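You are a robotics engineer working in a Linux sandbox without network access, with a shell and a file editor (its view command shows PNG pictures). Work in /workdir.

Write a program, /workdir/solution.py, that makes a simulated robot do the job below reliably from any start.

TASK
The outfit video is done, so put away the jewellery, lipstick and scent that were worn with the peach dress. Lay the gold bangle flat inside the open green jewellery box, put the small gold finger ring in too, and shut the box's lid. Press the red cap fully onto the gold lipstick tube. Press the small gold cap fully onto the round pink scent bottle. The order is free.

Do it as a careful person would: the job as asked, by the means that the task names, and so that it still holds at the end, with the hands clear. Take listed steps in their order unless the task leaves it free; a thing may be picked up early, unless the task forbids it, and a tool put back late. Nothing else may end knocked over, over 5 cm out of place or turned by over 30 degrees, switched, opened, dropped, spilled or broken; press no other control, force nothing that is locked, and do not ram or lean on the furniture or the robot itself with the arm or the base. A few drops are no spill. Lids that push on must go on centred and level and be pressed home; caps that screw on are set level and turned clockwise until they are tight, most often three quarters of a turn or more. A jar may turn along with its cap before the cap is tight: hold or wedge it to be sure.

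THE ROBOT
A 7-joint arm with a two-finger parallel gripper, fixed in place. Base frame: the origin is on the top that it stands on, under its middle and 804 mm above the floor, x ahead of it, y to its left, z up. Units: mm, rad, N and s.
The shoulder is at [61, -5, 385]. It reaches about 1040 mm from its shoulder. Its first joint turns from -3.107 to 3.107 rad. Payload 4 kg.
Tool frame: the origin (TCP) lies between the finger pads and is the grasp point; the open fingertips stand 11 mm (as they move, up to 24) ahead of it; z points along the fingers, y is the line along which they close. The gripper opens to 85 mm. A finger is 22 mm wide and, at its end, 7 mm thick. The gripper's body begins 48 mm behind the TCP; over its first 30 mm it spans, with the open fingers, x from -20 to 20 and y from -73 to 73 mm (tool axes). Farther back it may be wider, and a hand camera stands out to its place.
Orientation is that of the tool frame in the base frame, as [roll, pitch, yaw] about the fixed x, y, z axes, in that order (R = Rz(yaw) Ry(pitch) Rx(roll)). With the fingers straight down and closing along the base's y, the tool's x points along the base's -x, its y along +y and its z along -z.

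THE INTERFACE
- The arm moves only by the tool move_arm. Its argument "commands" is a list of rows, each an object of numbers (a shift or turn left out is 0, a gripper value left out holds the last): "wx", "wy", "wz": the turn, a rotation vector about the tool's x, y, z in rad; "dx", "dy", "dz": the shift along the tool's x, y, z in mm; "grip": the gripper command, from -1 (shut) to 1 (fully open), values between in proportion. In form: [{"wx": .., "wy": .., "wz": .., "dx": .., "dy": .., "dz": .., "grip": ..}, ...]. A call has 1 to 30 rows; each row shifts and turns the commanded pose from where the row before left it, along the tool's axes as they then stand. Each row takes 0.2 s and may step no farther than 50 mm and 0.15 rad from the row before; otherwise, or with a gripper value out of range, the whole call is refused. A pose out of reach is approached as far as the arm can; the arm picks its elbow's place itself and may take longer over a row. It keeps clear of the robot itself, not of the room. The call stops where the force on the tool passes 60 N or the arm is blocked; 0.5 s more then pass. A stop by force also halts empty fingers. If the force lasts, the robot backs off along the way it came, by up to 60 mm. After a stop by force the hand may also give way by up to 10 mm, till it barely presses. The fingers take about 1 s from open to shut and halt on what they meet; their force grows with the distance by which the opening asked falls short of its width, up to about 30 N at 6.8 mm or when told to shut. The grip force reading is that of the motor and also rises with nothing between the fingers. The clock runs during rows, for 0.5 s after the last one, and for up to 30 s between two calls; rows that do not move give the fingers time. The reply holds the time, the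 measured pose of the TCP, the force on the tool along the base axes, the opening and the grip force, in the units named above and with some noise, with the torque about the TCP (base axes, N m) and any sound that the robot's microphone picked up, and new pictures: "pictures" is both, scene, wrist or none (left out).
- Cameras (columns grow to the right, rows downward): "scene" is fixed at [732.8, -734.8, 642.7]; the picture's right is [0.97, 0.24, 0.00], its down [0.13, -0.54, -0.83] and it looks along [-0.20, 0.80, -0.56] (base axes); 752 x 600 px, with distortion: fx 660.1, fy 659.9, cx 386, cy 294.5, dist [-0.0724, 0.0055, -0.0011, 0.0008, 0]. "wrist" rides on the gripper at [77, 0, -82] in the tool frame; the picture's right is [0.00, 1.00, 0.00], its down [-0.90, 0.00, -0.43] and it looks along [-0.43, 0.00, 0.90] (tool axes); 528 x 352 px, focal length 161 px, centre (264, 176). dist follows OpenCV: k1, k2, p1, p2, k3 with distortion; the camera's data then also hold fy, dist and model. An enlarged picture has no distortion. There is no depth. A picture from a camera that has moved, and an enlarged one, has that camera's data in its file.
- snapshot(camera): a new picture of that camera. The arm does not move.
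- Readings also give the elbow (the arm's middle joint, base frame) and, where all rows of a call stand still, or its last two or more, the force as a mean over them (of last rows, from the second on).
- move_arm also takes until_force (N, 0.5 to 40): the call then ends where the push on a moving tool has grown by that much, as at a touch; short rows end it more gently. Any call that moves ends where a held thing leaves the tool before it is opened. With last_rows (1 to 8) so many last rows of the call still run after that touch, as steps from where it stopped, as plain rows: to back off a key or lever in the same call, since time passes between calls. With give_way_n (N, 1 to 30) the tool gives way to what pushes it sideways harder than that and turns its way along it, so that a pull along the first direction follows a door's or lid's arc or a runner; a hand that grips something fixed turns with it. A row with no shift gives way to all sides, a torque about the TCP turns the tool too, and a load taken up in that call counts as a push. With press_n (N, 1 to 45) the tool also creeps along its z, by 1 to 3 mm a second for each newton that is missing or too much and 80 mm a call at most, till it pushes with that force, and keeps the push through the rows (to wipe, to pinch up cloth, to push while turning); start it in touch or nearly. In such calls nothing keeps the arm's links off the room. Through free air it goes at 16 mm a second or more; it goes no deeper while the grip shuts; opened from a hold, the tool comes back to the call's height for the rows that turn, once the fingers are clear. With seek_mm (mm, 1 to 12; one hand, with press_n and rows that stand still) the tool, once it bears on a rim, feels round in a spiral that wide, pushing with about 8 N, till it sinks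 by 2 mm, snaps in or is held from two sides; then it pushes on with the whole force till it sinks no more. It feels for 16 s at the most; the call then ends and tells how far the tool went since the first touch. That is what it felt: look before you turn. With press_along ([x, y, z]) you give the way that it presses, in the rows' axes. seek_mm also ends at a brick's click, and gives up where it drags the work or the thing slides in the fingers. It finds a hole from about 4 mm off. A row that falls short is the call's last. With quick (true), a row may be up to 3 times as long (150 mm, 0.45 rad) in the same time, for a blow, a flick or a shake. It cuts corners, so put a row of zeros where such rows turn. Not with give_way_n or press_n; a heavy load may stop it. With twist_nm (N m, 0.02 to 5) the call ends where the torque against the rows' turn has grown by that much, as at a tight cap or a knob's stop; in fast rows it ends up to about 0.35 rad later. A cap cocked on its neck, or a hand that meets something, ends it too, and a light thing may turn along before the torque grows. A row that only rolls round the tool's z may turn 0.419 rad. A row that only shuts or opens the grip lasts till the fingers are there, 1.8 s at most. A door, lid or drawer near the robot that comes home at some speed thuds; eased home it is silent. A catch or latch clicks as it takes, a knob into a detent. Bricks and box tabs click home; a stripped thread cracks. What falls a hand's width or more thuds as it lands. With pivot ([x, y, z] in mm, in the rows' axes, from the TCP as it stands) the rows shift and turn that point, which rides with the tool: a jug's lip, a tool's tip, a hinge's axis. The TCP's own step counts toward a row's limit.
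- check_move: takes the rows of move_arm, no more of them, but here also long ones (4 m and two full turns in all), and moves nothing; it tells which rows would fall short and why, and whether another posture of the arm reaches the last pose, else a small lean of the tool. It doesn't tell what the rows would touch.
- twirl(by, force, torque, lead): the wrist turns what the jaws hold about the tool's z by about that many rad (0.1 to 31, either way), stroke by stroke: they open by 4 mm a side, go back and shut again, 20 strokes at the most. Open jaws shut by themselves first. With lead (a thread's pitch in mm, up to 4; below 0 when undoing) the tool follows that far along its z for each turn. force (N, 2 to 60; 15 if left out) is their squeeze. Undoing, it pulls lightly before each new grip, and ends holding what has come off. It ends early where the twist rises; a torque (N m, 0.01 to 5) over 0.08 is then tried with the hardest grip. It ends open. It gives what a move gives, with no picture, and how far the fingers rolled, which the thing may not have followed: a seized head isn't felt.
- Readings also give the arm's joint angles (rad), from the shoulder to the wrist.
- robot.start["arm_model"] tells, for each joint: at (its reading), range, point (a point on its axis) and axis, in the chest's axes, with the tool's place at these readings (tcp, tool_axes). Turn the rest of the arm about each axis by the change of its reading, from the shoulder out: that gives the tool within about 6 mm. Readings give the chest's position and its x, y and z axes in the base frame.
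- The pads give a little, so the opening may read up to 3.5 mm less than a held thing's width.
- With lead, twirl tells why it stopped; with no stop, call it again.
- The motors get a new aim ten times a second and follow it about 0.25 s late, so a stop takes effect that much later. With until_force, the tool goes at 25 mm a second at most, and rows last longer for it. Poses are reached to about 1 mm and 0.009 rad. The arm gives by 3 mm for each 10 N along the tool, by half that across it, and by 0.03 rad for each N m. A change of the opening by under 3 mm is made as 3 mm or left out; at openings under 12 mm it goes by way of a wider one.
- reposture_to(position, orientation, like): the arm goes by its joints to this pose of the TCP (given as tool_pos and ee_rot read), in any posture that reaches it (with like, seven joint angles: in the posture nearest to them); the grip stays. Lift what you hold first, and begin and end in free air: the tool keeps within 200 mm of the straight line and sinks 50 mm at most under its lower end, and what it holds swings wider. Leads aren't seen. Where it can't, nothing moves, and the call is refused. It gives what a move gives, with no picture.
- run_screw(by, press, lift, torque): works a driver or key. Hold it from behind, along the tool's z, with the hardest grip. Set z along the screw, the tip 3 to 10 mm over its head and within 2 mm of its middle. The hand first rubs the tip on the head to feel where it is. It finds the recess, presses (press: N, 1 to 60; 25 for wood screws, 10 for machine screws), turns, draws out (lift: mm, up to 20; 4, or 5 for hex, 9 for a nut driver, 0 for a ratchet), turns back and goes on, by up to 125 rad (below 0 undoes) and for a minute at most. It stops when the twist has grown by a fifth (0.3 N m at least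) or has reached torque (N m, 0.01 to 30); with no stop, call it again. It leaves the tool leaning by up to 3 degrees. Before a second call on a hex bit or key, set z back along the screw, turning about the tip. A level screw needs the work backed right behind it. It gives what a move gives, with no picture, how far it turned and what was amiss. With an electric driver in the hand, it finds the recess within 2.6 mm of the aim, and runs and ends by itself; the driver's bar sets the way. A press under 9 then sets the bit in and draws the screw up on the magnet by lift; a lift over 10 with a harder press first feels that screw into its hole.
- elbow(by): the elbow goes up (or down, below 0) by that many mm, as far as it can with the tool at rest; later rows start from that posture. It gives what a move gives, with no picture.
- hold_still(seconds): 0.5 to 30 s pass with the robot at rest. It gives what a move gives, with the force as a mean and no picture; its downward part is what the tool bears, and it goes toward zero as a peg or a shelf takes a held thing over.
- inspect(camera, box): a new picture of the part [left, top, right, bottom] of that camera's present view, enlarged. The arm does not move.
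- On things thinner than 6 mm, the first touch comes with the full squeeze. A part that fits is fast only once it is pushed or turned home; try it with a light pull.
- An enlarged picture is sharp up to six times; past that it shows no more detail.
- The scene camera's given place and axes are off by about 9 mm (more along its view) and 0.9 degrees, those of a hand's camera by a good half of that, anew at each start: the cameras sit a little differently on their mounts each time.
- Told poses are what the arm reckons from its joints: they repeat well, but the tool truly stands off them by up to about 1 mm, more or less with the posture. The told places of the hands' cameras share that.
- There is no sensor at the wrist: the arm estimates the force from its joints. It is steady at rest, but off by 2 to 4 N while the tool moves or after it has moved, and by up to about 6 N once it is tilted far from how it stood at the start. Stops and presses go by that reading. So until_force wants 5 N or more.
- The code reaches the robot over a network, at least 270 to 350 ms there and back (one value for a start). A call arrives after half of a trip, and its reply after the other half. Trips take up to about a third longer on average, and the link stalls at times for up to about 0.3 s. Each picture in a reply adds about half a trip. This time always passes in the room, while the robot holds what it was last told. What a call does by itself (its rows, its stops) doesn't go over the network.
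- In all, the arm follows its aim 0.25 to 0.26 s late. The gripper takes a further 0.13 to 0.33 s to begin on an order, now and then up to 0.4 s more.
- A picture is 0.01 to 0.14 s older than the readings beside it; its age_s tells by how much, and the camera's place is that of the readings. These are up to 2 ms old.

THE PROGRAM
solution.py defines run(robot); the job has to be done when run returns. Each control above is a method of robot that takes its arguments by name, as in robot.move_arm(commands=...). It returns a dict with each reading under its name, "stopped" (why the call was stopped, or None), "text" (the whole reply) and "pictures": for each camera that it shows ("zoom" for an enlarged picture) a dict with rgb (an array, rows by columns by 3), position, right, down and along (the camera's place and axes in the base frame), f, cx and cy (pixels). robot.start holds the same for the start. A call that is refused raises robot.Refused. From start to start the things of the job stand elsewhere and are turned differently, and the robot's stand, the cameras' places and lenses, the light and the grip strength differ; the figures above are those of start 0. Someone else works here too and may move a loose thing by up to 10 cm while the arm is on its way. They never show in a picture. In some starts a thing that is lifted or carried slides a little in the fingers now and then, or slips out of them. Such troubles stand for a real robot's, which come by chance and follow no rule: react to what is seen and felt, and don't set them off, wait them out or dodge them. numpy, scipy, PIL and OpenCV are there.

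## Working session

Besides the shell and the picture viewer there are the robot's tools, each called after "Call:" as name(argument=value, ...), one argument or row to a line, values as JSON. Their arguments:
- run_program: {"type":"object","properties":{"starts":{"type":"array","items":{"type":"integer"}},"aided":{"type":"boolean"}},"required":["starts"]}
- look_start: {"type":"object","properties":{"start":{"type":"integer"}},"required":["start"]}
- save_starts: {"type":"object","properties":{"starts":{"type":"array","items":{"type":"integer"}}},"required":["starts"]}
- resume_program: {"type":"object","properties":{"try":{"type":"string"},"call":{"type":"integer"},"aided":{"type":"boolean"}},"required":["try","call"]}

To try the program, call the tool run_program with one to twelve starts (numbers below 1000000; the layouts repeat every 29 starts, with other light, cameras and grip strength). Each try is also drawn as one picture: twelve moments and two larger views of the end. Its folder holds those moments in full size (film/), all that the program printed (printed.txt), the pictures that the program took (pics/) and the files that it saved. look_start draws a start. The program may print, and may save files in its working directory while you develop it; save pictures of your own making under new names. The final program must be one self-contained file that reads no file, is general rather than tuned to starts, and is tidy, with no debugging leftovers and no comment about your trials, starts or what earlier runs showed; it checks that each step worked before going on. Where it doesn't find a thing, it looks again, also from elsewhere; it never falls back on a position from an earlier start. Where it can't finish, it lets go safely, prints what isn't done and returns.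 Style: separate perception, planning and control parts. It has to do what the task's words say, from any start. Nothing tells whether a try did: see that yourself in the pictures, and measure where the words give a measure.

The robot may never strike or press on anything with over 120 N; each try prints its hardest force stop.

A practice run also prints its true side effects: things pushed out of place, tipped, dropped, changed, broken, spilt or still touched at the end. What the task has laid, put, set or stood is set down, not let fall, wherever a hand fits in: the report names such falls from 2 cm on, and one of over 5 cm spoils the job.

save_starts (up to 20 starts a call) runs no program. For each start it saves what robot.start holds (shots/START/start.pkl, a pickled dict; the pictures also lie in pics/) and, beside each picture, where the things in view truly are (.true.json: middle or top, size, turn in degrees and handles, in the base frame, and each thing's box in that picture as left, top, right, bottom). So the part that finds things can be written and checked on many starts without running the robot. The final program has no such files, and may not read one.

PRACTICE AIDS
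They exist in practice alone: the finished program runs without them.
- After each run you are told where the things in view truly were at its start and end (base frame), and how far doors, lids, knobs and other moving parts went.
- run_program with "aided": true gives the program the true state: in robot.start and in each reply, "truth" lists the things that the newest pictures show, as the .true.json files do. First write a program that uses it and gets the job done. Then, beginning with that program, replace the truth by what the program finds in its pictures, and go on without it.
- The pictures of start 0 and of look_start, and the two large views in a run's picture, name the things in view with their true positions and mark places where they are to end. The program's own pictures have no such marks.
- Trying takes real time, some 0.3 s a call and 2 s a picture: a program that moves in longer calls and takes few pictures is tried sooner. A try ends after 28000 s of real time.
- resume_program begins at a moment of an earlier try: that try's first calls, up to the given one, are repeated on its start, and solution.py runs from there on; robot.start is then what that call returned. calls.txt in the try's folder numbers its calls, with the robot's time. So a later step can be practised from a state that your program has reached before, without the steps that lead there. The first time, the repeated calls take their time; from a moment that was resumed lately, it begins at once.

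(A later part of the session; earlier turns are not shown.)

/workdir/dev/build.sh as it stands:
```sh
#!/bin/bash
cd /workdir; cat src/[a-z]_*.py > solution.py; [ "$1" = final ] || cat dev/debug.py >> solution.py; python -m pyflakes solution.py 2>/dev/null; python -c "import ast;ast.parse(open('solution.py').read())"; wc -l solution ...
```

```bash
cd /workdir; cat src/g_job.py; cat dev/debug.py
```

```text
# ======================================================================================
# The job
# ======================================================================================

ATTEMPTS = 8
SEARCH_PLACES = [(520, -0.1), (400, 0.7), (760, -0.3), (330, 1.4), (780, 0.4), (300, -0.2), (620, 1.0)]


class Job:
    """Knows where the things are and what the hand holds, and does the steps."""

    def __init__(self, robot):
        self.arm = Arm(robot)
        self.cameras = Cameras(robot)
        self.table = 0.0
        self.things = {}          # those that the hand camera has confirmed
        self.hints = {}           # where the scene camera suggests them
        self.clutter = {}         # round each thing
        self.fallen = {}          # how far each thing fell that has not been set down since
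        self.vacated = []         # things as they lay where they were taken from
        self.held = None          # the thing in the hand, in the hand camera's frame
        self.held_look = None     # the same as the pictures show it, in the tool frame

    # ---- what is known ----

    def others(self, *names):
        return [thing for name, thing in self.things.items() if name not in names]

    def room(self, *without):
        return Room.among(self.table, self.others(*without), np.vstack([np.empty((0, 2)), *self.clutter.values()]))

    def room_at(self, base, name):
        """The room for putting a thing on `base`; hoops in the box are too low to be in the way."""
        return self.room(name, *(HOOPS if base == BOX else [base]))

    @property
    def grip(self):
        """The tool's pose in the frame of the held thing."""
        return (self.cameras.seat @ self.held.pose).inverse()

    def load(self, tool):
        """The held thing, with the tool at a pose."""
        return replace(self.held, pose=tool @ self.grip.inverse())

    @property
    def body(self):
        return carried_body(self.held.name, self.grip) if self.held else hand_points(round(self.arm.opening))

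    def guesses(self, name):
        known, box = self.things.get(name), self.things.get(BOX)
        if name in self.fallen:
            return fallen_guesses(name, self.table, box if box and (not known or outside(box, known.middle) < 120) else None)
        return guesses_for(name, self.table, known.lid if known else LID_OPEN)

    def spots(self, name):
        """The places, as (cost, pose), at which a thing may end."""
        if name in SOCKETS:
            return [(0, self.things[SOCKETS[name].base].pose.shifted(UP * SOCKETS[name].home))]
        box = self.things[BOX]
        return floor_spots(box, next((hoop for hoop in self.others(name) if hoop.name in HOOPS and lies_in(hoop, box)), None))

    # ---- moving and looking ----

    def travel(self, goal):
        shun = self.things.get(BOX) if self.held else None
        self.arm.go(plan_route(self.arm.pose, self.arm.twist, goal, self.body, self.room(), shun))

    def views_of(self, thing, distance, shifts, **wishes):
        point = thing.pose.apply(UP * (60 if thing.name == BOX else thing.height * 0.7))
        room = self.room() if thing.name == BOX else self.room(thing.name)
        return plan_views(point, distance, shifts, self.cameras.seat, self.body, room, **wishes)

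    def close_up(self, thing, margin):
        points = thing.points()
        middle = (points.min(0) + points.max(0)) / 2
        return self.cameras.close_up(self.arm.pose, middle, np.linalg.norm(points - middle, axis=1).max() + margin)

    def examine(self, name, view, allowed=within_reach):
        """Look closely at a view's candidates for a thing, and note the first that proves to be it."""
        others = self.others(name)
        for candidate in candidates(view, self.guesses(name), others, allowed):
            close = self.close_up(candidate, 15)
            if name in self.fallen:
                thing = interpret([close], candidate.middle, self.guesses(name), others)
            else:
                thing = confirm([close], candidate, others, 6, 2)
            if thing:
                self.things[name] = thing
                self.clutter[name] = clutter_in(view, self.table, self.things.values(), self.arm.pose.apply(self.body))
                return close
        return None

    def look_round(self, hint, sides):
        """Look for a thing near a place, from up to so many sides."""
        tried = []
        for _ in range(sides):
            self.travel(self.views_of(hint, 420 if hint.name == BOX else 330, [0], avoid=tried)[0])
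            view = self.close_up(hint, 130)
            tried.append(view.pose.p)
            close = self.examine(hint.name, view, lambda point, margin: flat_distance(point, hint.middle) < 170 + margin)
            if close:
                return close
        return None

    def search(self, name):
        """A close view of a thing: where it was, where the scene camera shows it, or else anywhere on the table."""
        hints = [self.things[name]] if name in self.things else self.hints.pop(name, [])[:1]
        close = hints and self.look_round(hints[0], 3 if name in self.fallen else 2)
        if not close:
            self.things.pop(name, None)
            for hint in candidates(self.cameras.overview("scene"), self.guesses(name), [])[:2]:
                close = close or self.look_round(hint, 2)
        for distance, angle in SEARCH_PLACES:
            if not close:
                self.travel(self.views_of(Thing(RING, level(table_place(distance, angle, self.table))), 400, [0])[0])
                close = self.examine(name, self.cameras.overview("wrist"))
        if not close:
            raise Setback(f"the {name} is not to be seen")
        return close

    def locate(self, name):
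        """Find a thing; if it has fallen, also tell from several sides how it lies."""
        views = [self.search(name)]
        if name in self.fallen:
            thing = self.things[name]
            for _ in range(2):
                self.travel(self.views_of(thing, 200, [0], slant=0.6, avoid=[view.pose.p for view in views])[0])
                views.append(self.close_up(thing, 20))
            self.things[name] = interpret(views[1:], thing.middle, self.guesses(name), self.others(name)) or thing
        return self.things[name]

    def measure(self, name, like):
        """Place a thing exactly, from two points of view near the orientation `like`."""
        thing, views = self.things[name], []
        for pose in self.views_of(thing, 270 if name == BOX else 185, [-35, 35], like=like):
            self.travel(pose)
            views.append(self.close_up(thing, 12))
        thing = confirm(views, thing, self.others(name), 8, 3)
        if not thing:
            raise Setback(f"the {name} is not where it was")
        self.things[name] = thing
        return thing

    def check_unmoved(self, thing, tolerance):
        seen = confirm([self.close_up(thing, 10)], thing, self.others(thing.name), 2 * tolerance, 0)
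        if not seen or flat_distance(seen.middle, thing.middle) > tolerance:
            raise Setback(f"the {thing.name} is not where it was")

    def calibrate(self):
        """Measure how the hand camera sits and how high the table is, by viewing one thing from all round."""
        plans = [(name, calibration_poses(self.things[name].middle, self.cameras.seat, self.room()))
                 for name in (RING, BANGLE, GOLD_CAP, RED_CAP) if name in self.things]
        for name, poses in sorted(plans, key=lambda plan: -len(plan[1])):
            thing, sightings = self.things[name], []
            for pose in poses:
                self.travel(pose)
                view = self.close_up(thing, 28)
                seen = confirm([view], thing, [], 28, 15)
                if seen:
                    sightings.append((view, view.project(seen.middle)))
            if len(sightings) >= 6:
                mount, middle, misses = solve_mount(sightings, thing.middle)
                if np.sum(misses < 0.6) >= max(6, 0.7 * len(misses)):
                    self.cameras.mount, self.table = mount, middle[2] - thing.height / 2
                    return
        raise Setback("the hand camera could not be calibrated")

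    def get_bearings(self):
        self.hints = survey(self.cameras.overview("scene"), self.table)
        self.arm.grip(30)
        views = {}
        for name in SHAPES:
            try:
                views[name] = self.search(name)
            except Setback as setback:
                print(f"Looking round: {setback}.")
        self.calibrate()
        for name, view in views.items():
            old, true_view = self.things[name], view.placed(view.pose @ self.cameras.mount)
            place = true_view.at_height(view.project(old.middle), self.table + old.height / 2)
            self.things[name] = old.shifted(place - old.middle)

    # ---- handling ----

    def is_holding(self):
        return self.arm.opening > HOLDS[self.held.name].width - 3.8

    def check_grip(self):
        """Make sure that the thing is still held, and allow for any slide between the fingers."""
        if not self.is_holding():
            raise Setback(f"the {self.held.name} is not in the hand")
        seat, thing = self.cameras.seat, self.load(ORIGIN)
        view = self.close_up(self.load(self.arm.pose), 10)
        near = view.placed(seat)
        if self.held_look is None:
            thing = fit([near], thing, (0, 2), 3).thing
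        result = fit([near], self.held_look or thing, (2, 1, 2, 0.01, 0.03, 0.01), 4)
        if self.held_look is None:
            self.held_look = result.thing
        elif result.support > 0.5 and outline_shift(near, result.thing, self.held_look) > 0.8:
            thing = replace(thing, pose=result.thing.pose @ self.held_look.pose.inverse() @ thing.pose)
            self.held_look = result.thing
        self.held = replace(thing, pose=seat.inverse() @ thing.pose)
        return view

    def take(self, thing, visit):
        """Pick a thing up by a Visit planned for it."""
        name, hold = thing.name, HOLDS[thing.name]
        self.arm.grip(hold.opening)
        measured = self.measure(name, visit.pose.R)
        visit = visit.shifted(measured.middle - thing.middle)
        self.arm.go(plan_route(self.arm.pose, self.arm.twist, visit.hover, self.body, self.room(name)))
        self.arm.settle(visit.hover, 1.0)
        self.check_unmoved(measured, 2.5)
        # A hoop is so thin that the fingertips have to rest on what it lies on.
        touched = self.arm.feel(visit.pose.shifted(UP * -4 * (name in HOOPS)))
        if touched and self.arm.pose.p[2] > visit.pose.p[2] + 2.5:
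            self.arm.go([visit.hover], 20)
            raise Setback(f"the fingers met something above the {name}")
        if name in SOCKETS:
            self.arm.settle(visit.pose, 1.0, 2)
        self.arm.grip(0)
        if abs(self.arm.opening - hold.width) > 3.8:
            self.arm.grip(hold.opening)
            self.arm.go([visit.hover], 20)
            raise Setback(f"the fingers did not close on the {name}")
        camera = self.close_up(measured, 10).pose
        self.held, self.held_look = replace(measured, pose=camera.inverse() @ measured.pose), None
        self.vacated.append(self.things.pop(name))
        self.check_grip()
        self.arm.go([visit.hover], 20)

    def set_down(self, visit):
        """From the hover, lower the held thing until it is borne; let go and draw back."""
        self.arm.settle(visit.hover, 1.0)
        touched = self.arm.feel(visit.pose.shifted(UP * -7))
        if not self.is_holding() or not touched or self.arm.pose.p[2] > visit.pose.p[2] + 10:
            raise Setback(f"the {self.held.name} did not come down where it should")
        self.arm.follow([self.arm.pose.shifted(UP * 1.5)])
        self.let_go()
        self.arm.go([visit.hover], 20)

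    def let_go(self):
        name = self.held.name
        self.things[name], self.held = self.load(self.arm.pose), None
        self.fallen.pop(name, None)
        self.arm.grip(release_opening(name))

    def placing(self, base):
        name = self.held.name
        _, visit = plan_placing(name, self.grip, self.spots(name), self.room_at(base, name))
        if visit is None:
            self.put_back()
            raise Setback(f"the {name} cannot be put in its place with this grip")
        return visit

    def put_back(self):
        """Set the held thing down where it was taken from."""
        name, place = self.held.name, self.vacated[-1].pose
        _, visit = plan_visit([(0, place)], self.grip, self.body, self.room(), 30, slanted=False)
        if visit is None:
            raise Setback(f"the {name} cannot be put back")
        self.travel(visit.hover)
        self.set_down(visit)
        if name in SOCKETS:
            self.fallen[name] = 0.0

    def fetch(self, name, base):
        """Measure the thing `base`, and take the thing that goes there."""
        def transfer():
            return plan_transfer(self.things[name], self.room(name), self.spots(name), self.room_at(base, name))

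        if not self.held and (name not in self.things or name in self.fallen):
            self.locate(name)
        self.locate(base)
        self.measure(base, (self.placing(base) if self.held else transfer()[1]).pose.R)
        if not self.held:
            self.take(self.locate(name), transfer()[0])

    def stand_up(self, name):
        """Turn a fallen cap, grip by grip, until it stands on its mouth."""
        for _ in range(5):
            cap = self.locate(name)
            if cap.axis[2] > 0.7:
                del self.fallen[name]
                return
            spots = [cap.middle] * bool(cap.middle[2] < self.table + 30)
            spots += [thing.middle for thing in self.vacated if thing.middle[2] < self.table + 25]
            _, visits = plan_righting(cap, self.room(name), spots)
            if visits is None:
                raise Setback(f"the hand cannot take the {name} as it lies")
            self.take(cap, visits[0])
            self.travel(visits[1].hover)
            self.set_down(visits[1])
            self.fallen[name] = 0.0
        raise Setback(f"the {name} does not stand upright")

    # ---- the steps ----

    def stow(self, name):
        """Lay the bangle or the ring in the box."""
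        self.fetch(name, BOX)
        box, visit = self.things[BOX], self.placing(BOX)
        if outside(box, self.load(self.arm.pose).middle) > 0:
            gate = plan_gate(visit.hover, self.load(visit.hover), box, self.arm.pose, self.body, self.room_at(BOX, name))
            self.travel(gate)
            self.check_unmoved(box, 5)
            self.check_grip()
            self.arm.go([visit.hover], 15)
        else:
            self.travel(visit.hover)
        self.set_down(visit)
        self.things[name] = Thing(name, level([*self.things[name].middle[:2], box.pose.p[2] + BOX_FLOOR]))
        if not lies_in(self.measure(name, self.arm.pose.R), box):
            raise Setback(f"the {name} does not lie flat in the box")

    def shut_lid(self):
        box = self.locate(BOX)
        if box.lid > 0.05:
            self.arm.grip(KNOB_WIDTH + 16)
            box = self.measure(BOX, plan_closing(box, self.room(BOX, *HOOPS))[0].R)
            above, first, *arc = plan_closing(box, self.room(BOX, *HOOPS))
            self.travel(above)
            self.arm.settle(above, 0.7)
            if self.arm.feel(first):
                raise Setback("the fingers met the lid")
            self.arm.settle(first, 0.7, 2)
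            self.arm.grip(0)
            if abs(self.arm.opening - KNOB_WIDTH) > 4.5:
                self.arm.grip(KNOB_WIDTH + 16)
                raise Setback("the fingers did not close on the knob")
            self.arm.follow(arc[:-2], 5)
            self.arm.feel(arc[-1].shifted(UP * -3), 3)
            self.things[BOX] = replace(box, lid=0.0)
            self.arm.grip(KNOB_WIDTH + 16)
            self.arm.go([self.arm.pose.shifted(UP * 50)], 20)
        if self.measure(BOX, self.arm.pose.R).lid > 0.05:
            raise Setback("the lid is not shut")

    def cap(self, name):
        """Press a cap onto the thing that it belongs to."""
        socket = SOCKETS[name]
        if name in self.fallen:
            if self.held:
                self.put_back()
            self.stand_up(name)
        self.fetch(name, socket.base)
        base, visit = self.things[socket.base], self.placing(socket.base)
        self.travel(visit.hover.shifted(-45 * bearing(heading_of(visit.hover.R))))
        self.check_unmoved(base, 2)
        self.arm.go([visit.hover], 20)
        view = self.check_grip()
        mouth = view.pose.apply(self.held.pose.p)
        home = self.arm.pose.shifted(base.pose.apply(UP * socket.home) - mouth)
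        rim = home.p[2] + socket.rim - socket.home
        for offset in [(0, 0), (0.7, 0), (-0.7, 0), (0, 0.7), (0, -0.7), (1.5, 0), (-1.5, 0)]:
            line = home.shifted(turn(UP * heading_of(home.R)) @ [*offset, 0])
            self.arm.settle(line.shifted(UP * (rim + 4 - line.p[2])), 0.35)
            outcome = self.arm.press(line, rim, home.p[2])
            if outcome != "rim":
                break
            self.arm.go([self.arm.pose.shifted(UP * 8)])
        else:
            self.arm.go([visit.hover], 20)
            self.put_back()
            raise Setback(f"the {name} catches on the rim")
        self.arm.follow([self.arm.pose.shifted(UP * 0.3 * max(0, self.arm.push - 3))])
        self.let_go()
        self.arm.go([self.arm.pose.shifted(UP * 45)], 20)
        if outcome != "home":
            raise Setback(f"the {name} did not snap on")

    def recover(self):
        """After a setback: note a thing that has left the hand, and get the hand clear."""
        if self.held and not self.is_holding():
            name, place = self.held.name, self.load(self.arm.pose).middle
            self.things[name], self.held = Thing(name, level([*place[:2], self.table])), None
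            self.fallen[name] = place[2] - self.table
        lowest = self.arm.pose.apply(self.body)[:, 2].min()
        self.arm.follow([self.arm.pose.shifted(UP * max(0, self.table + CLUTTER_HEIGHT - lowest))], 20)

    def attempt(self, step, *arguments):
        """Do a step, retrying after setbacks; tells whether it got done."""
        for _ in range(ATTEMPTS):
            try:
                self.arm.unwind()
                step(*arguments)
                return True
            except Setback as setback:
                print(f"Setback: {setback}.")
                self.recover()
        return False


def run(robot):
    job = Job(robot)
    job.attempt(job.get_bearings)
    done = {"the bangle is not in the box": job.attempt(job.stow, BANGLE),
            "the ring is not in the box": job.attempt(job.stow, RING)}
    done |= {"the lid is not shut": all(done.values()) and job.attempt(job.shut_lid),
             "the lipstick is not capped": job.attempt(job.cap, RED_CAP),
             "the scent is not capped": job.attempt(job.cap, GOLD_CAP)}
    left = [what for what, succeeded in done.items() if not succeeded]
    print("Not done: " + "; ".join(left) + "." if left else "All done.")


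# ---------------- dev only ----------------
import time as _time, traceback as _tb, pickle as _pk
_T0=_time.process_time()
_STATE={'n':0,'truth':{}}
_TN={BANGLE:'bangle',RING:'ring',BOX:'jewellery box',LIPSTICK:'red lipstick',RED_CAP:'red lipstick cap',BOTTLE:'rose scent bottle',GOLD_CAP:'rose scent cap'}
_LOG=open('log.txt','w')
def _log(*a): _LOG.write(' '.join(str(x) for x in a)+'\n'); _LOG.flush()
np.set_printoptions(precision=2,suppress=True,linewidth=200)
class _Spy:
    def __init__(s,r): s.r=r; s.start=r.start; s.Refused=r.Refused
    def __getattr__(s,k):
        f=getattr(s.r,k)
        def g(**kw):
            r=f(**kw); _STATE['n']+=1
            for t in r.get('truth') or []:
                if 'centre' in t and t['name'] in _TN.values():
                    o=_STATE['truth'].get(t['name'])
                    if o and not (_STATE.get('job') and _STATE['job'].held and _TN[_STATE['job'].held.name]==t['name']) and (np.linalg.norm(np.subtract(o[0]['centre'],t['centre']))>2.5 or abs(o[0].get('tilt',0)-t.get('tilt',0))>3): _log('   #%d TRUTH'%_STATE['n'],t['name'],o[0]['centre'],'(#%d)'%o[1],'->',t['centre'],'tilt',t.get('tilt'))
                    _STATE['truth'][t['name']]=(t,_STATE['n'])
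            job=_STATE.get('job')
            if job and job.held and 'tool_pos' in r:
                e=_STATE['truth'].get(_TN[job.held.name])
                if e and e[1]==_STATE['n']:
                    rel=tool_pose(r).local(e[0]['centre']); o=_STATE.get('rel')
                    if o is None or o[0]!=len(job.vacated) or np.linalg.norm(rel-o[1])>1.8: _log('   #%d REL'%_STATE['n'],job.held.name,rel,'believed',job.load(ORIGIN).middle,'tilt',e[0].get('tilt'),'' if o is None or o[0]!=len(job.vacated) else 'SLID'); _STATE['rel']=(len(job.vacated),rel)
            if k in('move_arm','elbow','reposture_to','hold_still'):
                c=kw.get('commands',[{}]); _log('   #%d'%_STATE['n'],'t',r['time'],'rows',len(c) if k=='move_arm' else k,'g=%.2f'%c[0]['grip'] if 'grip' in c[0] else '', 'F' if 'until_force' in kw else '',r['tool_pos'],r['ee_rot'],'f',r['ft_force'],'w',r['grip_width'],'q',np.round(r['joint angles'],1),r.get('heard') or '',(r['stopped'] or '')[:200])
            return r
        return g
def _err(t):
    e=_STATE['truth'].get(_TN[t.name])
    if not e or e[1]<_STATE['n']-1: return ''
    c=np.array(e[0]['centre']); m=t.pose.apply(UP*25) if t.name==BOX else t.middle
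    return 'ERR %s tilt %s'%(m-c,e[0].get('tilt'))
def _overlay(view,t,tag):
    im=view.rgb.copy(); o=trace(view,t,2.5,())
    if o:
        px=view.project(t.points()); pts=px[o.ends[:,0]]*(1-o.along[:,None])+px[o.ends[:,1]]*o.along[:,None]
        for p,s in zip(pts[::2],o.seen[::2]): cv2.circle(im,tuple(np.round(p*16).astype(int).tolist()),8,(0,255,0) if s else (0,0,255),-1,cv2.LINE_AA,4)
    cv2.imwrite('o%03d_%s.jpg'%(_STATE['n'],tag.replace(' ','')),im[:,:,::-1])
_fit=fit
def fit(views,thing,*a,**k):
    r=_fit(views,thing,*a,**k); inhand=np.linalg.norm(views[-1].pose.p)<130
    _log('   #%d fit'%_STATE['n'],thing.name,len(views),'sup %.2f'%r.support,r.thing.pose.p,'moved',r.thing.middle-thing.middle,'rot',np.degrees(Rotation.from_matrix(r.thing.pose.R@thing.pose.R.T).as_rotvec()),'lid %.1f'%np.degrees(r.thing.lid) if thing.name==BOX else '','INHAND' if inhand else _err(r.thing))
    _overlay(views[-1],r.thing,thing.name); return r
_interpret=interpret
def interpret(views,*a):
    global fit
    f=fit; fit=_fit
    try: t=_interpret(views,*a)
    finally: fit=f
    _pk.dump(([(v.rgb,v.pose.p,v.pose.R,v.f,v.centre) for v in views],a[0],a[1][0].name,[(g.pose.p,g.pose.R) for g in a[1]],[(g.name,g.pose.p,g.pose.R,g.lid) for g in a[2]],_STATE['truth'].get(_TN[a[1][0].name])),open('i%03d.pkl'%_STATE['n'],'wb'))
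    _log('   #%d interpret'%_STATE['n'],t and (t.middle,'axis',t.axis,_err(t)))
    if t: _overlay(views[-1],t,'i'+t.name)
    return t
_detect=detect
def detect(view,colours,guesses,*a,**k):
    r=_detect(view,colours,guesses,*a,**k); _log('   #%d detect'%_STATE['n'],guesses[0].name,[(round(s,2),t.middle.round().tolist()) for s,t in r]); return r
_sm=solve_mount
def solve_mount(*a):
    r=_sm(*a); _log('mount',r[0].p,np.degrees(Rotation.from_matrix(r[0].R).as_rotvec()),r[1],r[2]); return r
def _wrap(cls,name):
    f=getattr(cls,name)
    def g(self,*a,**k):
        if isinstance(self,Job): _STATE['job']=self
        _log('>',name,*[x for x in a if isinstance(x,str)],'#%d cpu %.0f'%(_STATE['n'],_time.process_time()-_T0))
        try: r=f(self,*a,**k)
        except Setback as e: _log('<',name,'SETBACK',e); raise
        if isinstance(r,str): _log('<',name,r)
        return r
    setattr(cls,name,g)
for _n in ['locate','search','measure','calibrate','take','set_down','stow','shut_lid','cap','recover','stand_up','put_back']: _wrap(Job,_n)
_wrap(Arm,'press')
def _wrapf(name):
    f=globals()[name]
    def g(*a,**k):
        r=f(*a,**k); vs=r if name=='plan_transfer' else (r[1] or ())
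        for v in vs if len(a)<4 or name=='plan_transfer' else (): _log('   plan',name,v.pose.p,'twist %.2f tilt %.0f span %.0f'%(twist_of(v.pose),np.degrees(np.arccos(-v.pose.R[2,2])),np.linalg.norm(wrist_of(v.pose)-SHOULDER)),'cost %.2f'%r[0] if name!='plan_transfer' else '')
        return r
    globals()[name]=g
_wrapf('plan_transfer'); _wrapf('plan_righting')
_run=run
def run(robot):
    try: _run(_Spy(robot))
    except Exception: _log(_tb.format_exc()); print(_tb.format_exc()[-600:])
    _log('END #%d cpu %.0f'%(_STATE['n'],_time.process_time()-_T0))
```

```bash
cd /workdir; dev/build.sh; ls runs | tail -5
```

```text
1737 solution.py
011_start12
012_start28
013_start28
014_start28
015_start28
```

Call:
run_program(
  starts=[20,5,14],
  aided=true,
)

```text
start 20: the program ran to its end; ended at 844 s after 366 calls; force stops 0; side effects: lipstick cap is still touched; ring was dropped, not set down; ring was let fall 23 cm into its place; picture: runs/016_start20/film.png
truly, at the start (base frame, mm): bangle middle [531.0, -136.0, -1.0], turned -82.0 degrees; jewellery box top [333.0, 97.0, 2.0], turned 55.0 degrees; ring middle [586.0, -281.0, -2.0], turned -15.0 degrees; jewellery box middle [333.0, 97.0, 21.0], turned 55.0 degrees; jewellery box lid middle [373.0, 154.0, 105.0], turned to 100.0 degrees (shut 0.0, open 100.0); red lipstick middle [167.0, 242.0, 28.0], turned 20.0 degrees; rose scent bottle middle [717.0, -327.0, 31.0], turned -77.0 degrees; polish lid middle [339.0, -170.0, 11.0], turned 135.0 degrees; polish tin middle [339.0, -170.0, 4.0], turned 135.0 degrees; polish dauber middle [283.0, -99.0, 33.0], turned 135.0 degrees; rose scent cap middle [771.0, -233.0, 7.0], turned 135.0 degrees; shoe brush middle [230.0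, -194.0, 16.0], turned 140.0 degrees
truly, at the end (base frame, mm): bangle middle [349.0, 84.0, 5.0], turned 168.0 degrees; jewellery box top [333.0, 97.0, 2.0], turned 55.0 degrees; ring middle [371.0, 42.0, 4.0], turned 175.0 degrees; jewellery box middle [333.0, 97.0, 21.0], turned 55.0 degrees; jewellery box lid middle [373.0, 154.0, 105.0], turned to 100.0 degrees (shut 0.0, open 100.0); red lipstick middle [167.0, 242.0, 28.0], turned 20.0 degrees; rose scent bottle middle [717.0, -327.0, 31.0], turned -77.0 degrees; red lipstick cap middle [240.0, 221.0, 133.0], turned 142.0 degrees; polish dauber middle [283.0, -99.0, 33.0], turned 135.0 degrees; polish lid middle [339.0, -170.0, 11.0], turned 135.0 degrees; polish tin middle [339.0, -170.0, 4.0], turned 135.0 degrees; shoe brush middle [230.0, -194.0, 16.0], turned 140.0 degrees
truly, parts that move: jewellery box lid turns from 0 (shut) to 100 (open) degrees: 100 at the start, 100 to 100 on the way, 100 at the end; fourth bench drawer slides from 0 (shut) to 340 (open) mm: 0 at the start, 0 to 0 on the way, 0 at the end
solution.py:1729: RuntimeWarning: invalid value encountered in arccos
  for v in vs if len(a)<4 or name=='plan_transfer' else (): _log('   plan',name,v.pose.p,'twist %.2f tilt %.0f span %.0f'%(twist_of(v.pose),np.degrees(np.arccos(-v.pose.R[2,2])),np.linalg.norm(wrist_of(v.pose)-SHOULDER)),'cost %.2f'%r[0] if name!='plan_transfer' else '')
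Setback: the jewellery box is not where it was.
Setback: the jewellery box is not where it was.
Setback: the arm stopped: stopped in row 18: the held thing left the tool; the commanded pose is now the measured one.
Setback: the hand cannot take the ring as it lies.
Setback: the hand cannot take the ring as it lies.
Setback: the hand cannot take the ring as it lies.
Setback: the hand cannot take the ring as it lies.
Setback: the hand cannot take the ring as it lies.
Setback: the hand cannot take the ring as it lies.
Setback: the arm fell short.
Setback: the arm fell short.
Setback: the arm fell short.
Setback: the arm fell short.
Setback: the arm fell short.
Setback: the arm fell short.
Setback: the arm fell short.
Setback: the arm fell short.
Setback: the red cap did not come down where it should.
Setback: the red cap did not come down where it should.
Setback: the red cap did not come down where it should.
Setback: the red cap did not come down where it should.
Setback: the red cap did not come down where it should.
Setback: the red cap did not come down where it should.
Setback: the red cap did not come down where it should.
Setback: the red cap did not come down where it should.
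Not done: the ring is not in the box; the lid is not shut; the lipstick is not capped; the scent is not capped.

start 5: the program ran to its end; ended at 774 s after 415 calls; force stops 0; side effects: ring was let fall 4 cm into its place; picture: runs/016_start5/film.png
truly, at the start (base frame, mm): bangle middle [662.0, -235.0, -1.0], turned -37.0 degrees; jewellery box top [617.0, 25.0, 2.0], turned 40.0 degrees; ring middle [680.0, -129.0, -2.0], turned 36.0 degrees; jewellery box middle [617.0, 25.0, 21.0], turned 40.0 degrees; jewellery box lid middle [670.0, 70.0, 105.0], turned to 100.0 degrees (shut 0.0, open 100.0); red lipstick middle [404.0, 260.0, 28.0], turned -77.0 degrees; rose scent bottle middle [776.0, -242.0, 31.0], turned 35.0 degrees; polish dauber middle [354.0, -99.0, 33.0], turned 135.0 degrees; polish lid middle [410.0, -170.0, 11.0], turned 135.0 degrees; polish tin middle [410.0, -170.0, 4.0], turned 135.0 degrees; red lipstick cap middle [311.0, 212.0, 16.0], turned 135.0 degrees; shoe brush middle [301.0, -194.0, 16.0], turned 140.0 degrees; third bench drawer middle [481.0, -67.0, -131.0], slid to -0.0 (shut 0.0, open 340.0)
truly, at the end (base frame, mm): bangle middle [624.0, 13.0, 5.0], turned -105.0 degrees; jewellery box top [617.0, 25.0, 2.0], turned 40.0 degrees; ring middle [616.0, 23.0, 4.0], turned 39.0 degrees; jewellery box middle [617.0, 25.0, 21.0], turned 40.0 degrees; jewellery box lid middle [670.0, 70.0, 105.0], turned to 100.0 degrees (shut 0.0, open 100.0); red lipstick middle [404.0, 260.0, 28.0], turned -77.0 degrees; rose scent bottle middle [776.0, -242.0, 31.0], turned 35.0 degrees; rose scent cap middle [776.0, -242.0, 63.0], turned 151.0 degrees; second bench drawer middle [838.0, -424.0, -131.0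], slid to 0.0 (shut 0.0, open 340.0); polish lid middle [410.0, -170.0, 11.0], turned 135.0 degrees; polish tin middle [410.0, -170.0, 4.0], turned 135.0 degrees; right yoke tassel cord middle [733.0, -626.0, 1.0]; third bench drawer middle [481.0, -67.0, -131.0], slid to -0.0 (shut 0.0, open 340.0)
truly, parts that move: jewellery box lid turns from 0 (shut) to 100 (open) degrees: 100 at the start, 100 to 100 on the way, 100 at the end; third bench drawer slides from 0 (shut) to 340 (open) mm: -0 at the start, -0 to -0 on the way, -0 at the end; second bench drawer slides from 0 (shut) to 340 (open) mm: 0 at the start, 0 to 0 on the way, 0 at the end; fourth bench drawer slides from 0 (shut) to 340 (open) mm: 0 at the start, 0 to 0 on the way, 0 at the end
Setback: the jewellery box is not where it was.
Setback: the arm stopped: stopped in row 13: the held thing left the tool; the commanded pose is now the measured one.
solution.py:1729: RuntimeWarning: invalid value encountered in arccos
  for v in vs if len(a)<4 or name=='plan_transfer' else (): _log('   plan',name,v.pose.p,'twist %.2f tilt %.0f span %.0f'%(twist_of(v.pose),np.degrees(np.arccos(-v.pose.R[2,2])),np.linalg.norm(wrist_of(v.pose)-SHOULDER)),'cost %.2f'%r[0] if name!='plan_transfer' else '')
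Setback: the arm stopped: stopped in row 6: the held thing left the tool; the commanded pose is now the measured one.
Setback: the jewellery box is not where it was.
Setback: the ring did not come down where it should.
Setback: the ring did not come down where it should.
Setback: the hand cannot take the ring as it lies.
Setback: the hand cannot take the ring as it lies.
Setback: the hand cannot take the ring as it lies.
Not done: the ring is not in the box; the lid is not shut.

start 14: the program ran to its end; ended at 470 s after 249 calls; force stops 0; side effects: none; picture: runs/016_start14/film.png
truly, at the start (base frame, mm): bangle middle [800.0, -308.0, -1.0], turned -71.0 degrees; jewellery box top [616.0, -91.0, 2.0], turned -126.0 degrees; ring middle [619.0, -317.0, -2.0], turned 123.0 degrees; jewellery box middle [616.0, -91.0, 21.0], turned -126.0 degrees; jewellery box lid middle [576.0, -148.0, 105.0], turned to 100.0 degrees (shut 0.0, open 100.0); red lipstick middle [150.0, 332.0, 28.0], turned -72.0 degrees; rose scent bottle middle [659.0, -253.0, 31.0], turned 48.0 degrees; polish lid middle [339.0, -170.0, 11.0], turned 135.0 degrees; polish tin middle [339.0, -170.0, 4.0], turned 135.0 degrees; polish dauber middle [283.0, -99.0, 33.0], turned 135.0 degrees; rose scent cap middle [771.0, -233.0, 7.0], turned 135.0 degrees; shoe brush middle [230.0, -194.0, 16.0], turned 140.0 degrees; third bench drawer middle [410.0, -67.0, -131.0], slid to -0.0 (shut 0.0, open 340.0)
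truly, at the end (base frame, mm): jewellery box middle [617.0, -93.0, 21.0], turned -125.0 degrees; jewellery box lid middle [619.0, -90.0, 52.0], turned to -0.0 degrees (shut 0.0, open 100.0); red lipstick middle [149.0, 333.0, 28.0], turned -72.0 degrees; rose scent bottle middle [659.0, -253.0, 31.0], turned 49.0 degrees; rose scent cap middle [659.0, -253.0, 63.0], turned 135.0 degrees; second bench drawer middle [767.0, -424.0, -131.0], slid to 0.0 (shut 0.0, open 340.0); polish lid middle [339.0, -170.0, 11.0], turned 135.0 degrees; polish tin middle [339.0, -170.0, 4.0], turned 135.0 degrees; right yoke tassel cord middle [662.0, -626.0, 1.0]; third bench drawer middle [410.0, -67.0, -131.0], slid to -0.0 (shut 0.0, open 340.0); polish dauber middle [283.0, -99.0, 33.0], turned 135.0 degrees; shoe brush middle [230.0, -194.0, 16.0], turned 140.0 degrees
truly, parts that move: jewellery box lid turns from 0 (shut) to 100 (open) degrees: 100 at the start, -0 to 100 on the way, -0 at the end; third bench drawer slides from 0 (shut) to 340 (open) mm: -0 at the start, -0 to -0 on the way, -0 at the end; fourth bench drawer slides from 0 (shut) to 340 (open) mm: 0 at the start, 0 to 0 on the way, 0 at the end; second bench drawer slides from 0 (shut) to 340 (open) mm: 0 at the start, 0 to 0 on the way, 0 at the end
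All done.
```

```bash
cd /workdir; grep -vE '^   #[0-9]+ t ' runs/016_start20/log.txt | cut -c1-220 | sed -n '30,150p'
```

```text
   #31 fit ring 1 sup 1.00 [ 588.39 -282.38  -12.33] moved [ 0.86  1.31 -7.73] rot [0. 0. 0.]  ERR [ 2.39 -1.38 -8.43] tilt 0
   #33 fit ring 1 sup 0.99 [ 588.9  -283.26  -12.61] moved [ 0.24  0.46 -8.  ] rot [0. 0. 0.]  ERR [ 2.9  -2.26 -8.71] tilt 0
   #35 fit ring 1 sup 0.99 [ 587.   -277.5   -12.72] moved [-0.89  0.17 -8.11] rot [0. 0. 0.]  ERR [ 1.    3.5  -8.82] tilt 0
   #37 fit ring 1 sup 0.99 [ 581.9  -279.78  -12.69] moved [-0.55 -0.75 -8.08] rot [0. 0. 0.]  ERR [-4.1   1.22 -8.79] tilt 0
   #39 fit ring 1 sup 0.99 [ 582.76 -280.66  -12.38] moved [-1.01 -1.94 -7.78] rot [0. 0. 0.]  ERR [-3.24  0.34 -8.48] tilt 0
   #41 fit ring 1 sup 1.00 [ 586.12 -277.95  -12.41] moved [-1.67  0.92 -7.8 ] rot [0. 0. 0.]  ERR [ 0.12  3.05 -8.51] tilt 0
   #43 fit ring 1 sup 1.00 [ 586.15 -278.43  -12.83] moved [-0.53 -2.67 -8.22] rot [0. 0. 0.]  ERR [ 0.15  2.57 -8.93] tilt 0
   #45 fit ring 1 sup 0.99 [ 586.66 -277.88  -10.87] moved [ 1.61  1.48 -6.26] rot [0. 0. 0.]  ERR [ 0.66  3.12 -6.97] tilt 0
   #47 fit ring 1 sup 1.00 [ 589.59 -279.56  -11.71] moved [ 1.13 -0.66 -7.11] rot [0. 0. 0.]  ERR [ 3.59  1.44 -7.81] tilt 0
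   #49 fit ring 1 sup 0.99 [ 584.79 -277.31  -11.39] moved [-0.85  0.41 -6.78] rot [0. 0. 0.]  ERR [-1.21  3.69 -7.49] tilt 0
   #51 fit ring 1 sup 0.98 [ 589.28 -282.27  -11.82] moved [ 0.18 -1.94 -7.22] rot [0. 0. 0.]  ERR [ 3.28 -1.27 -7.92] tilt 0
   #53 fit ring 1 sup 0.98 [ 586.12 -276.99  -11.5 ] moved [ 1.54  0.7  -6.89] rot [0. 0. 0.]  ERR [ 0.12  4.01 -7.6 ] tilt 0
mount [ 1.32  1.69 -7.07] [-0.2   0.33  0.11] [ 585.52 -281.     -2.1 ] [0.24 0.16 0.19 0.1  0.41 0.13 0.23 0.11 0.07 0.07 0.19 0.33]
> stow bangle #53 cpu 10
> locate jewellery box #53 cpu 10
> search jewellery box #53 cpu 10
   #56 detect jewellery box [(0.79, [336.0, 96.0, 33.0])]
   #57 fit jewellery box 1 sup 0.95 [331.81  95.9   -4.54] moved [-2.76 -0.96 -0.53] rot [ 0.    0.   -4.83] lid 100.3 ERR [-1.19 -1.1  -0.54] tilt 0
   plan plan_transfer [ 530.24 -169.09   20.13] twist 0.35 tilt 0 span 503 
   plan plan_transfer [318.76  94.83  25.6 ] twist -2.27 tilt nan span 280 
> measure jewellery box #57 cpu 11
   #61 fit jewellery box 2 sup 0.82 [332.04  95.65  -3.39] moved [ 0.23 -0.25  1.14] rot [ 0.    0.   -0.21] lid 100.1 ERR [-0.96 -1.35  0.61] tilt 0
> locate bangle #61 cpu 11
> search bangle #61 cpu 11
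   #64 detect bangle [(0.87, [531.0, -137.0, -1.0])]
   #65 fit bangle 1 sup 0.92 [ 530.2  -137.12   -4.02] moved [-0.19  0.08 -0.02] rot [0. 0. 0.]  ERR [-0.8  -1.12 -0.22] tilt 0
   plan plan_transfer [ 530.2  -169.32   20.12] twist 0.35 tilt 0 span 503 
   plan plan_transfer [318.99  94.63  26.74] twist -2.27 tilt nan span 280 
> take #65 cpu 13
> measure bangle #66 cpu 13
   #70 fit bangle 2 sup 0.90 [ 530.27 -136.92   -3.9 ] moved [ 0.07 -0.11  0.12] rot [0. 0. 0.]  ERR [-0.73 -0.92 -0.1 ] tilt 0
   #73 fit bangle 1 sup 0.80 [ 530.28 -137.08   -3.9 ] moved [-0.33 -0.12  0.  ] rot [0. 0. 0.]  ERR [-0.72 -1.08 -0.1 ] tilt 0
   #77 fit bangle 1 sup 0.72 [  0.59 -31.83  23.67] moved [0.  1.3 0. ] rot [0. 0. 0.]  INHAND
   #77 fit bangle 1 sup 0.74 [  0.74 -31.94  23.97] moved [ 0.17 -0.11  0.29] rot [-0.07 -0.38 -0.11]  INHAND
   #78 REL bangle [  1.2  -31.46  21.05] believed [  0.59 -31.83  20.87] tilt 0 
   #80 fit jewellery box 1 sup 0.41 [332.81  95.93  -3.39] moved [-0.31  0.66  0.  ] rot [0.  0.  0.1] lid 99.9 ERR [-0.19 -1.07  0.61] tilt 0
< stow SETBACK the jewellery box is not where it was
> recover #80 cpu 13
> stow bangle #81 cpu 13
> locate jewellery box #81 cpu 13
> search jewellery box #81 cpu 13
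   #83 detect jewellery box [(0.79, [336.0, 95.0, 33.0])]
   #84 fit jewellery box 1 sup 0.95 [332.09  95.6   -4.7 ] moved [-2.06  0.07 -0.7 ] rot [ 0.    0.   -4.85] lid 100.3 ERR [-0.91 -1.4  -0.7 ] tilt 0
> measure jewellery box #84 cpu 14
   #88 fit jewellery box 2 sup 0.78 [332.19  95.72  -3.41] moved [0.11 0.11 1.29] rot [ 0.    0.   -0.22] lid 100.0 ERR [-0.81 -1.28  0.59] tilt 0
> set_down #89 cpu 14
> measure bangle #94 cpu 14
   #98 fit bangle 2 sup 0.91 [348.61  82.89   2.22] moved [-0.01  0.33 -0.37] rot [0. 0. 0.]  ERR [-0.39 -0.11  0.02] tilt 0
> stow ring #98 cpu 15
> locate jewellery box #98 cpu 15
> search jewellery box #98 cpu 15
   #100 detect jewellery box [(0.71, [337.0, 95.0, 33.0])]
   #101 fit jewellery box 1 sup 0.96 [332.18  95.57  -4.69] moved [-2.46 -0.43 -0.69] rot [ 0.    0.   -4.84] lid 100.3 ERR [-0.82 -1.43 -0.69] tilt 0
   plan plan_transfer [ 585.75 -281.09   20.01] twist 1.28 tilt 0 span 599 
   plan plan_transfer [344.73  85.59  25.32] twist -1.95 tilt nan span 302 
> measure jewellery box #101 cpu 16
   #105 fit jewellery box 2 sup 0.80 [332.3   95.7   -3.45] moved [0.12 0.13 1.24] rot [ 0.    0.   -0.17] lid 100.1 ERR [-0.7  -1.3   0.55] tilt 0
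> locate ring #105 cpu 16
> search ring #105 cpu 16
   #109 detect ring [(0.82, [586.0, -281.0, -2.0])]
   #110 fit ring 1 sup 0.99 [ 585.35 -281.09   -4.4 ] moved [-0.16  0.14 -0.4 ] rot [0. 0. 0.]  ERR [-0.65 -0.09 -0.5 ] tilt 0
   plan plan_transfer [ 585.35 -281.09   19.61] twist 1.28 tilt 0 span 598 
   plan plan_transfer [344.75  85.59  26.56] twist -1.95 tilt nan span 301 
> take #110 cpu 17
> measure ring #111 cpu 17
   #115 fit ring 2 sup 0.98 [ 585.61 -280.96   -3.65] moved [-0.06 -0.15  0.75] rot [0. 0. 0.]  ERR [-0.39  0.04  0.25] tilt 0
   #117 fit ring 1 sup 0.95 [ 585.57 -281.29   -3.65] moved [-0.16 -0.22  0.  ] rot [0. 0. 0.]  ERR [-0.43 -0.29  0.25] tilt 0
   #121 fit ring 1 sup 0.80 [ 1.4  -0.31 23.24] moved [0.   0.31 0.  ] rot [0. 0. 0.]  INHAND
   #121 fit ring 1 sup 0.82 [ 1.24 -0.3  23.62] moved [-0.16  0.    0.38] rot [-0.02 -0.25  0.07]  INHAND
   #122 REL ring [ 1.3  0.1 21.5] believed [ 1.4  -0.31 21.34] tilt 0 
   #125 fit jewellery box 1 sup 0.15 [333.02  94.82  -3.45] moved [ 2.95 -4.68  0.  ] rot [0.   0.   0.26] lid 100.1 ERR [ 0.02 -2.18  0.55] tilt 0
< stow SETBACK the jewellery box is not where it was
> recover #125 cpu 18
> stow ring #126 cpu 18
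> locate jewellery box #126 cpu 18
> search jewellery box #126 cpu 18
   #127 REL ring [ 23.64  23.09 268.08] believed [ 1.4  -0.31 21.34] tilt 180 SLID
< search SETBACK the arm stopped: stopped in row 18: the held thing left the tool; the commanded pose is now the measured one
< locate SETBACK the arm stopped: stopped in row 18: the held thing left the tool; the commanded pose is now the measured one
< stow SETBACK the arm stopped: stopped in row 18: the held thing left the tool; the commanded pose is now the measured one
> recover #127 cpu 18
> stow ring #128 cpu 18
> locate ring #128 cpu 18
> search ring #128 cpu 18
   #130 detect ring [(0.66, [370.0, 39.0, -2.0]), (0.43, [377.0, 62.0, 48.0])]
   #131 interpret (array([370.93,  41.16,   4.65]), 'axis', array([-0.07, -0.  ,  1.  ]), 'ERR [-0.07 -0.84  0.65] tilt 180')
   #135 interpret None
> locate jewellery box #135 cpu 19
> search jewellery box #135 cpu 19
   #137 detect jewellery box [(0.68, [336.0, 95.0, 33.0])]
   #138 fit jewellery box 1 sup 0.95 [331.91  95.69  -4.67] moved [-2.74 -0.15 -0.67] rot [ 0.    0.   -4.88] lid 100.3 ERR [-1.09 -1.31 -0.67] tilt 0
< stow SETBACK the hand cannot take the ring as it lies
> recover #138 cpu 20
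> stow ring #139 cpu 20
> locate ring #139 cpu 20
> search ring #139 cpu 20
   #141 detect ring [(0.68, [370.0, 38.0, -2.0]), (0.43, [376.0, 58.0, 48.0]), (0.2, [276.0, -90.0, 10.0])]
   #142 interpret (array([370.61,  41.08,   5.05]), 'axis', array([ 0.01, -0.05,  1.  ]), 'ERR [-0.39 -0.92  1.05] tilt 180')
   #146 interpret None
> locate jewellery box #146 cpu 21
> search jewellery box #146 cpu 21
   #148 detect jewellery box [(0.68, [337.0, 93.0, 33.0])]
   #149 fit jewellery box 1 sup 0.96 [332.13  95.63  -4.5 ] moved [-2.02  0.08 -0.5 ] rot [ 0.    0.   -4.83] lid 100.3 ERR [-0.87 -1.37 -0.5 ] tilt 0
< stow SETBACK the hand cannot take the ring as it lies
> recover #149 cpu 22
> stow ring #150 cpu 22
> locate ring #150 cpu 22
> search ring #150 cpu 22
   #152 detect ring [(0.69, [372.0, 40.0, 7.0]), (0.42, [376.0, 58.0, 48.0]), (0.22, [277.0, -89.0, 10.0])]
   #153 interpret (array([370.74,  41.34,   4.76]), 'axis', array([-0.01, -0.06,  1.  ]), 'ERR [-0.26 -0.66  0.76] tilt 180')
   #157 interpret None
> locate jewellery box #157 cpu 24
> search jewellery box #157 cpu 24
   #159 detect jewellery box [(0.69, [336.0, 95.0, 33.0])]
   #160 fit jewellery box 1 sup 0.96 [332.1   95.67  -4.26] moved [-2.6   0.07 -0.26] rot [ 0.    0.   -4.84] lid 100.3 ERR [-0.9  -1.33 -0.26] tilt 0
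< stow SETBACK the hand cannot take the ring as it lies
> recover #160 cpu 24
> stow ring #161 cpu 24
> locate ring #161 cpu 24
> search ring #161 cpu 24
   #163 detect ring [(0.67, [372.0, 40.0, 7.0]), (0.44, [376.0, 59.0, 48.0]), (0.21, [277.0, -89.0, 10.0])]
```

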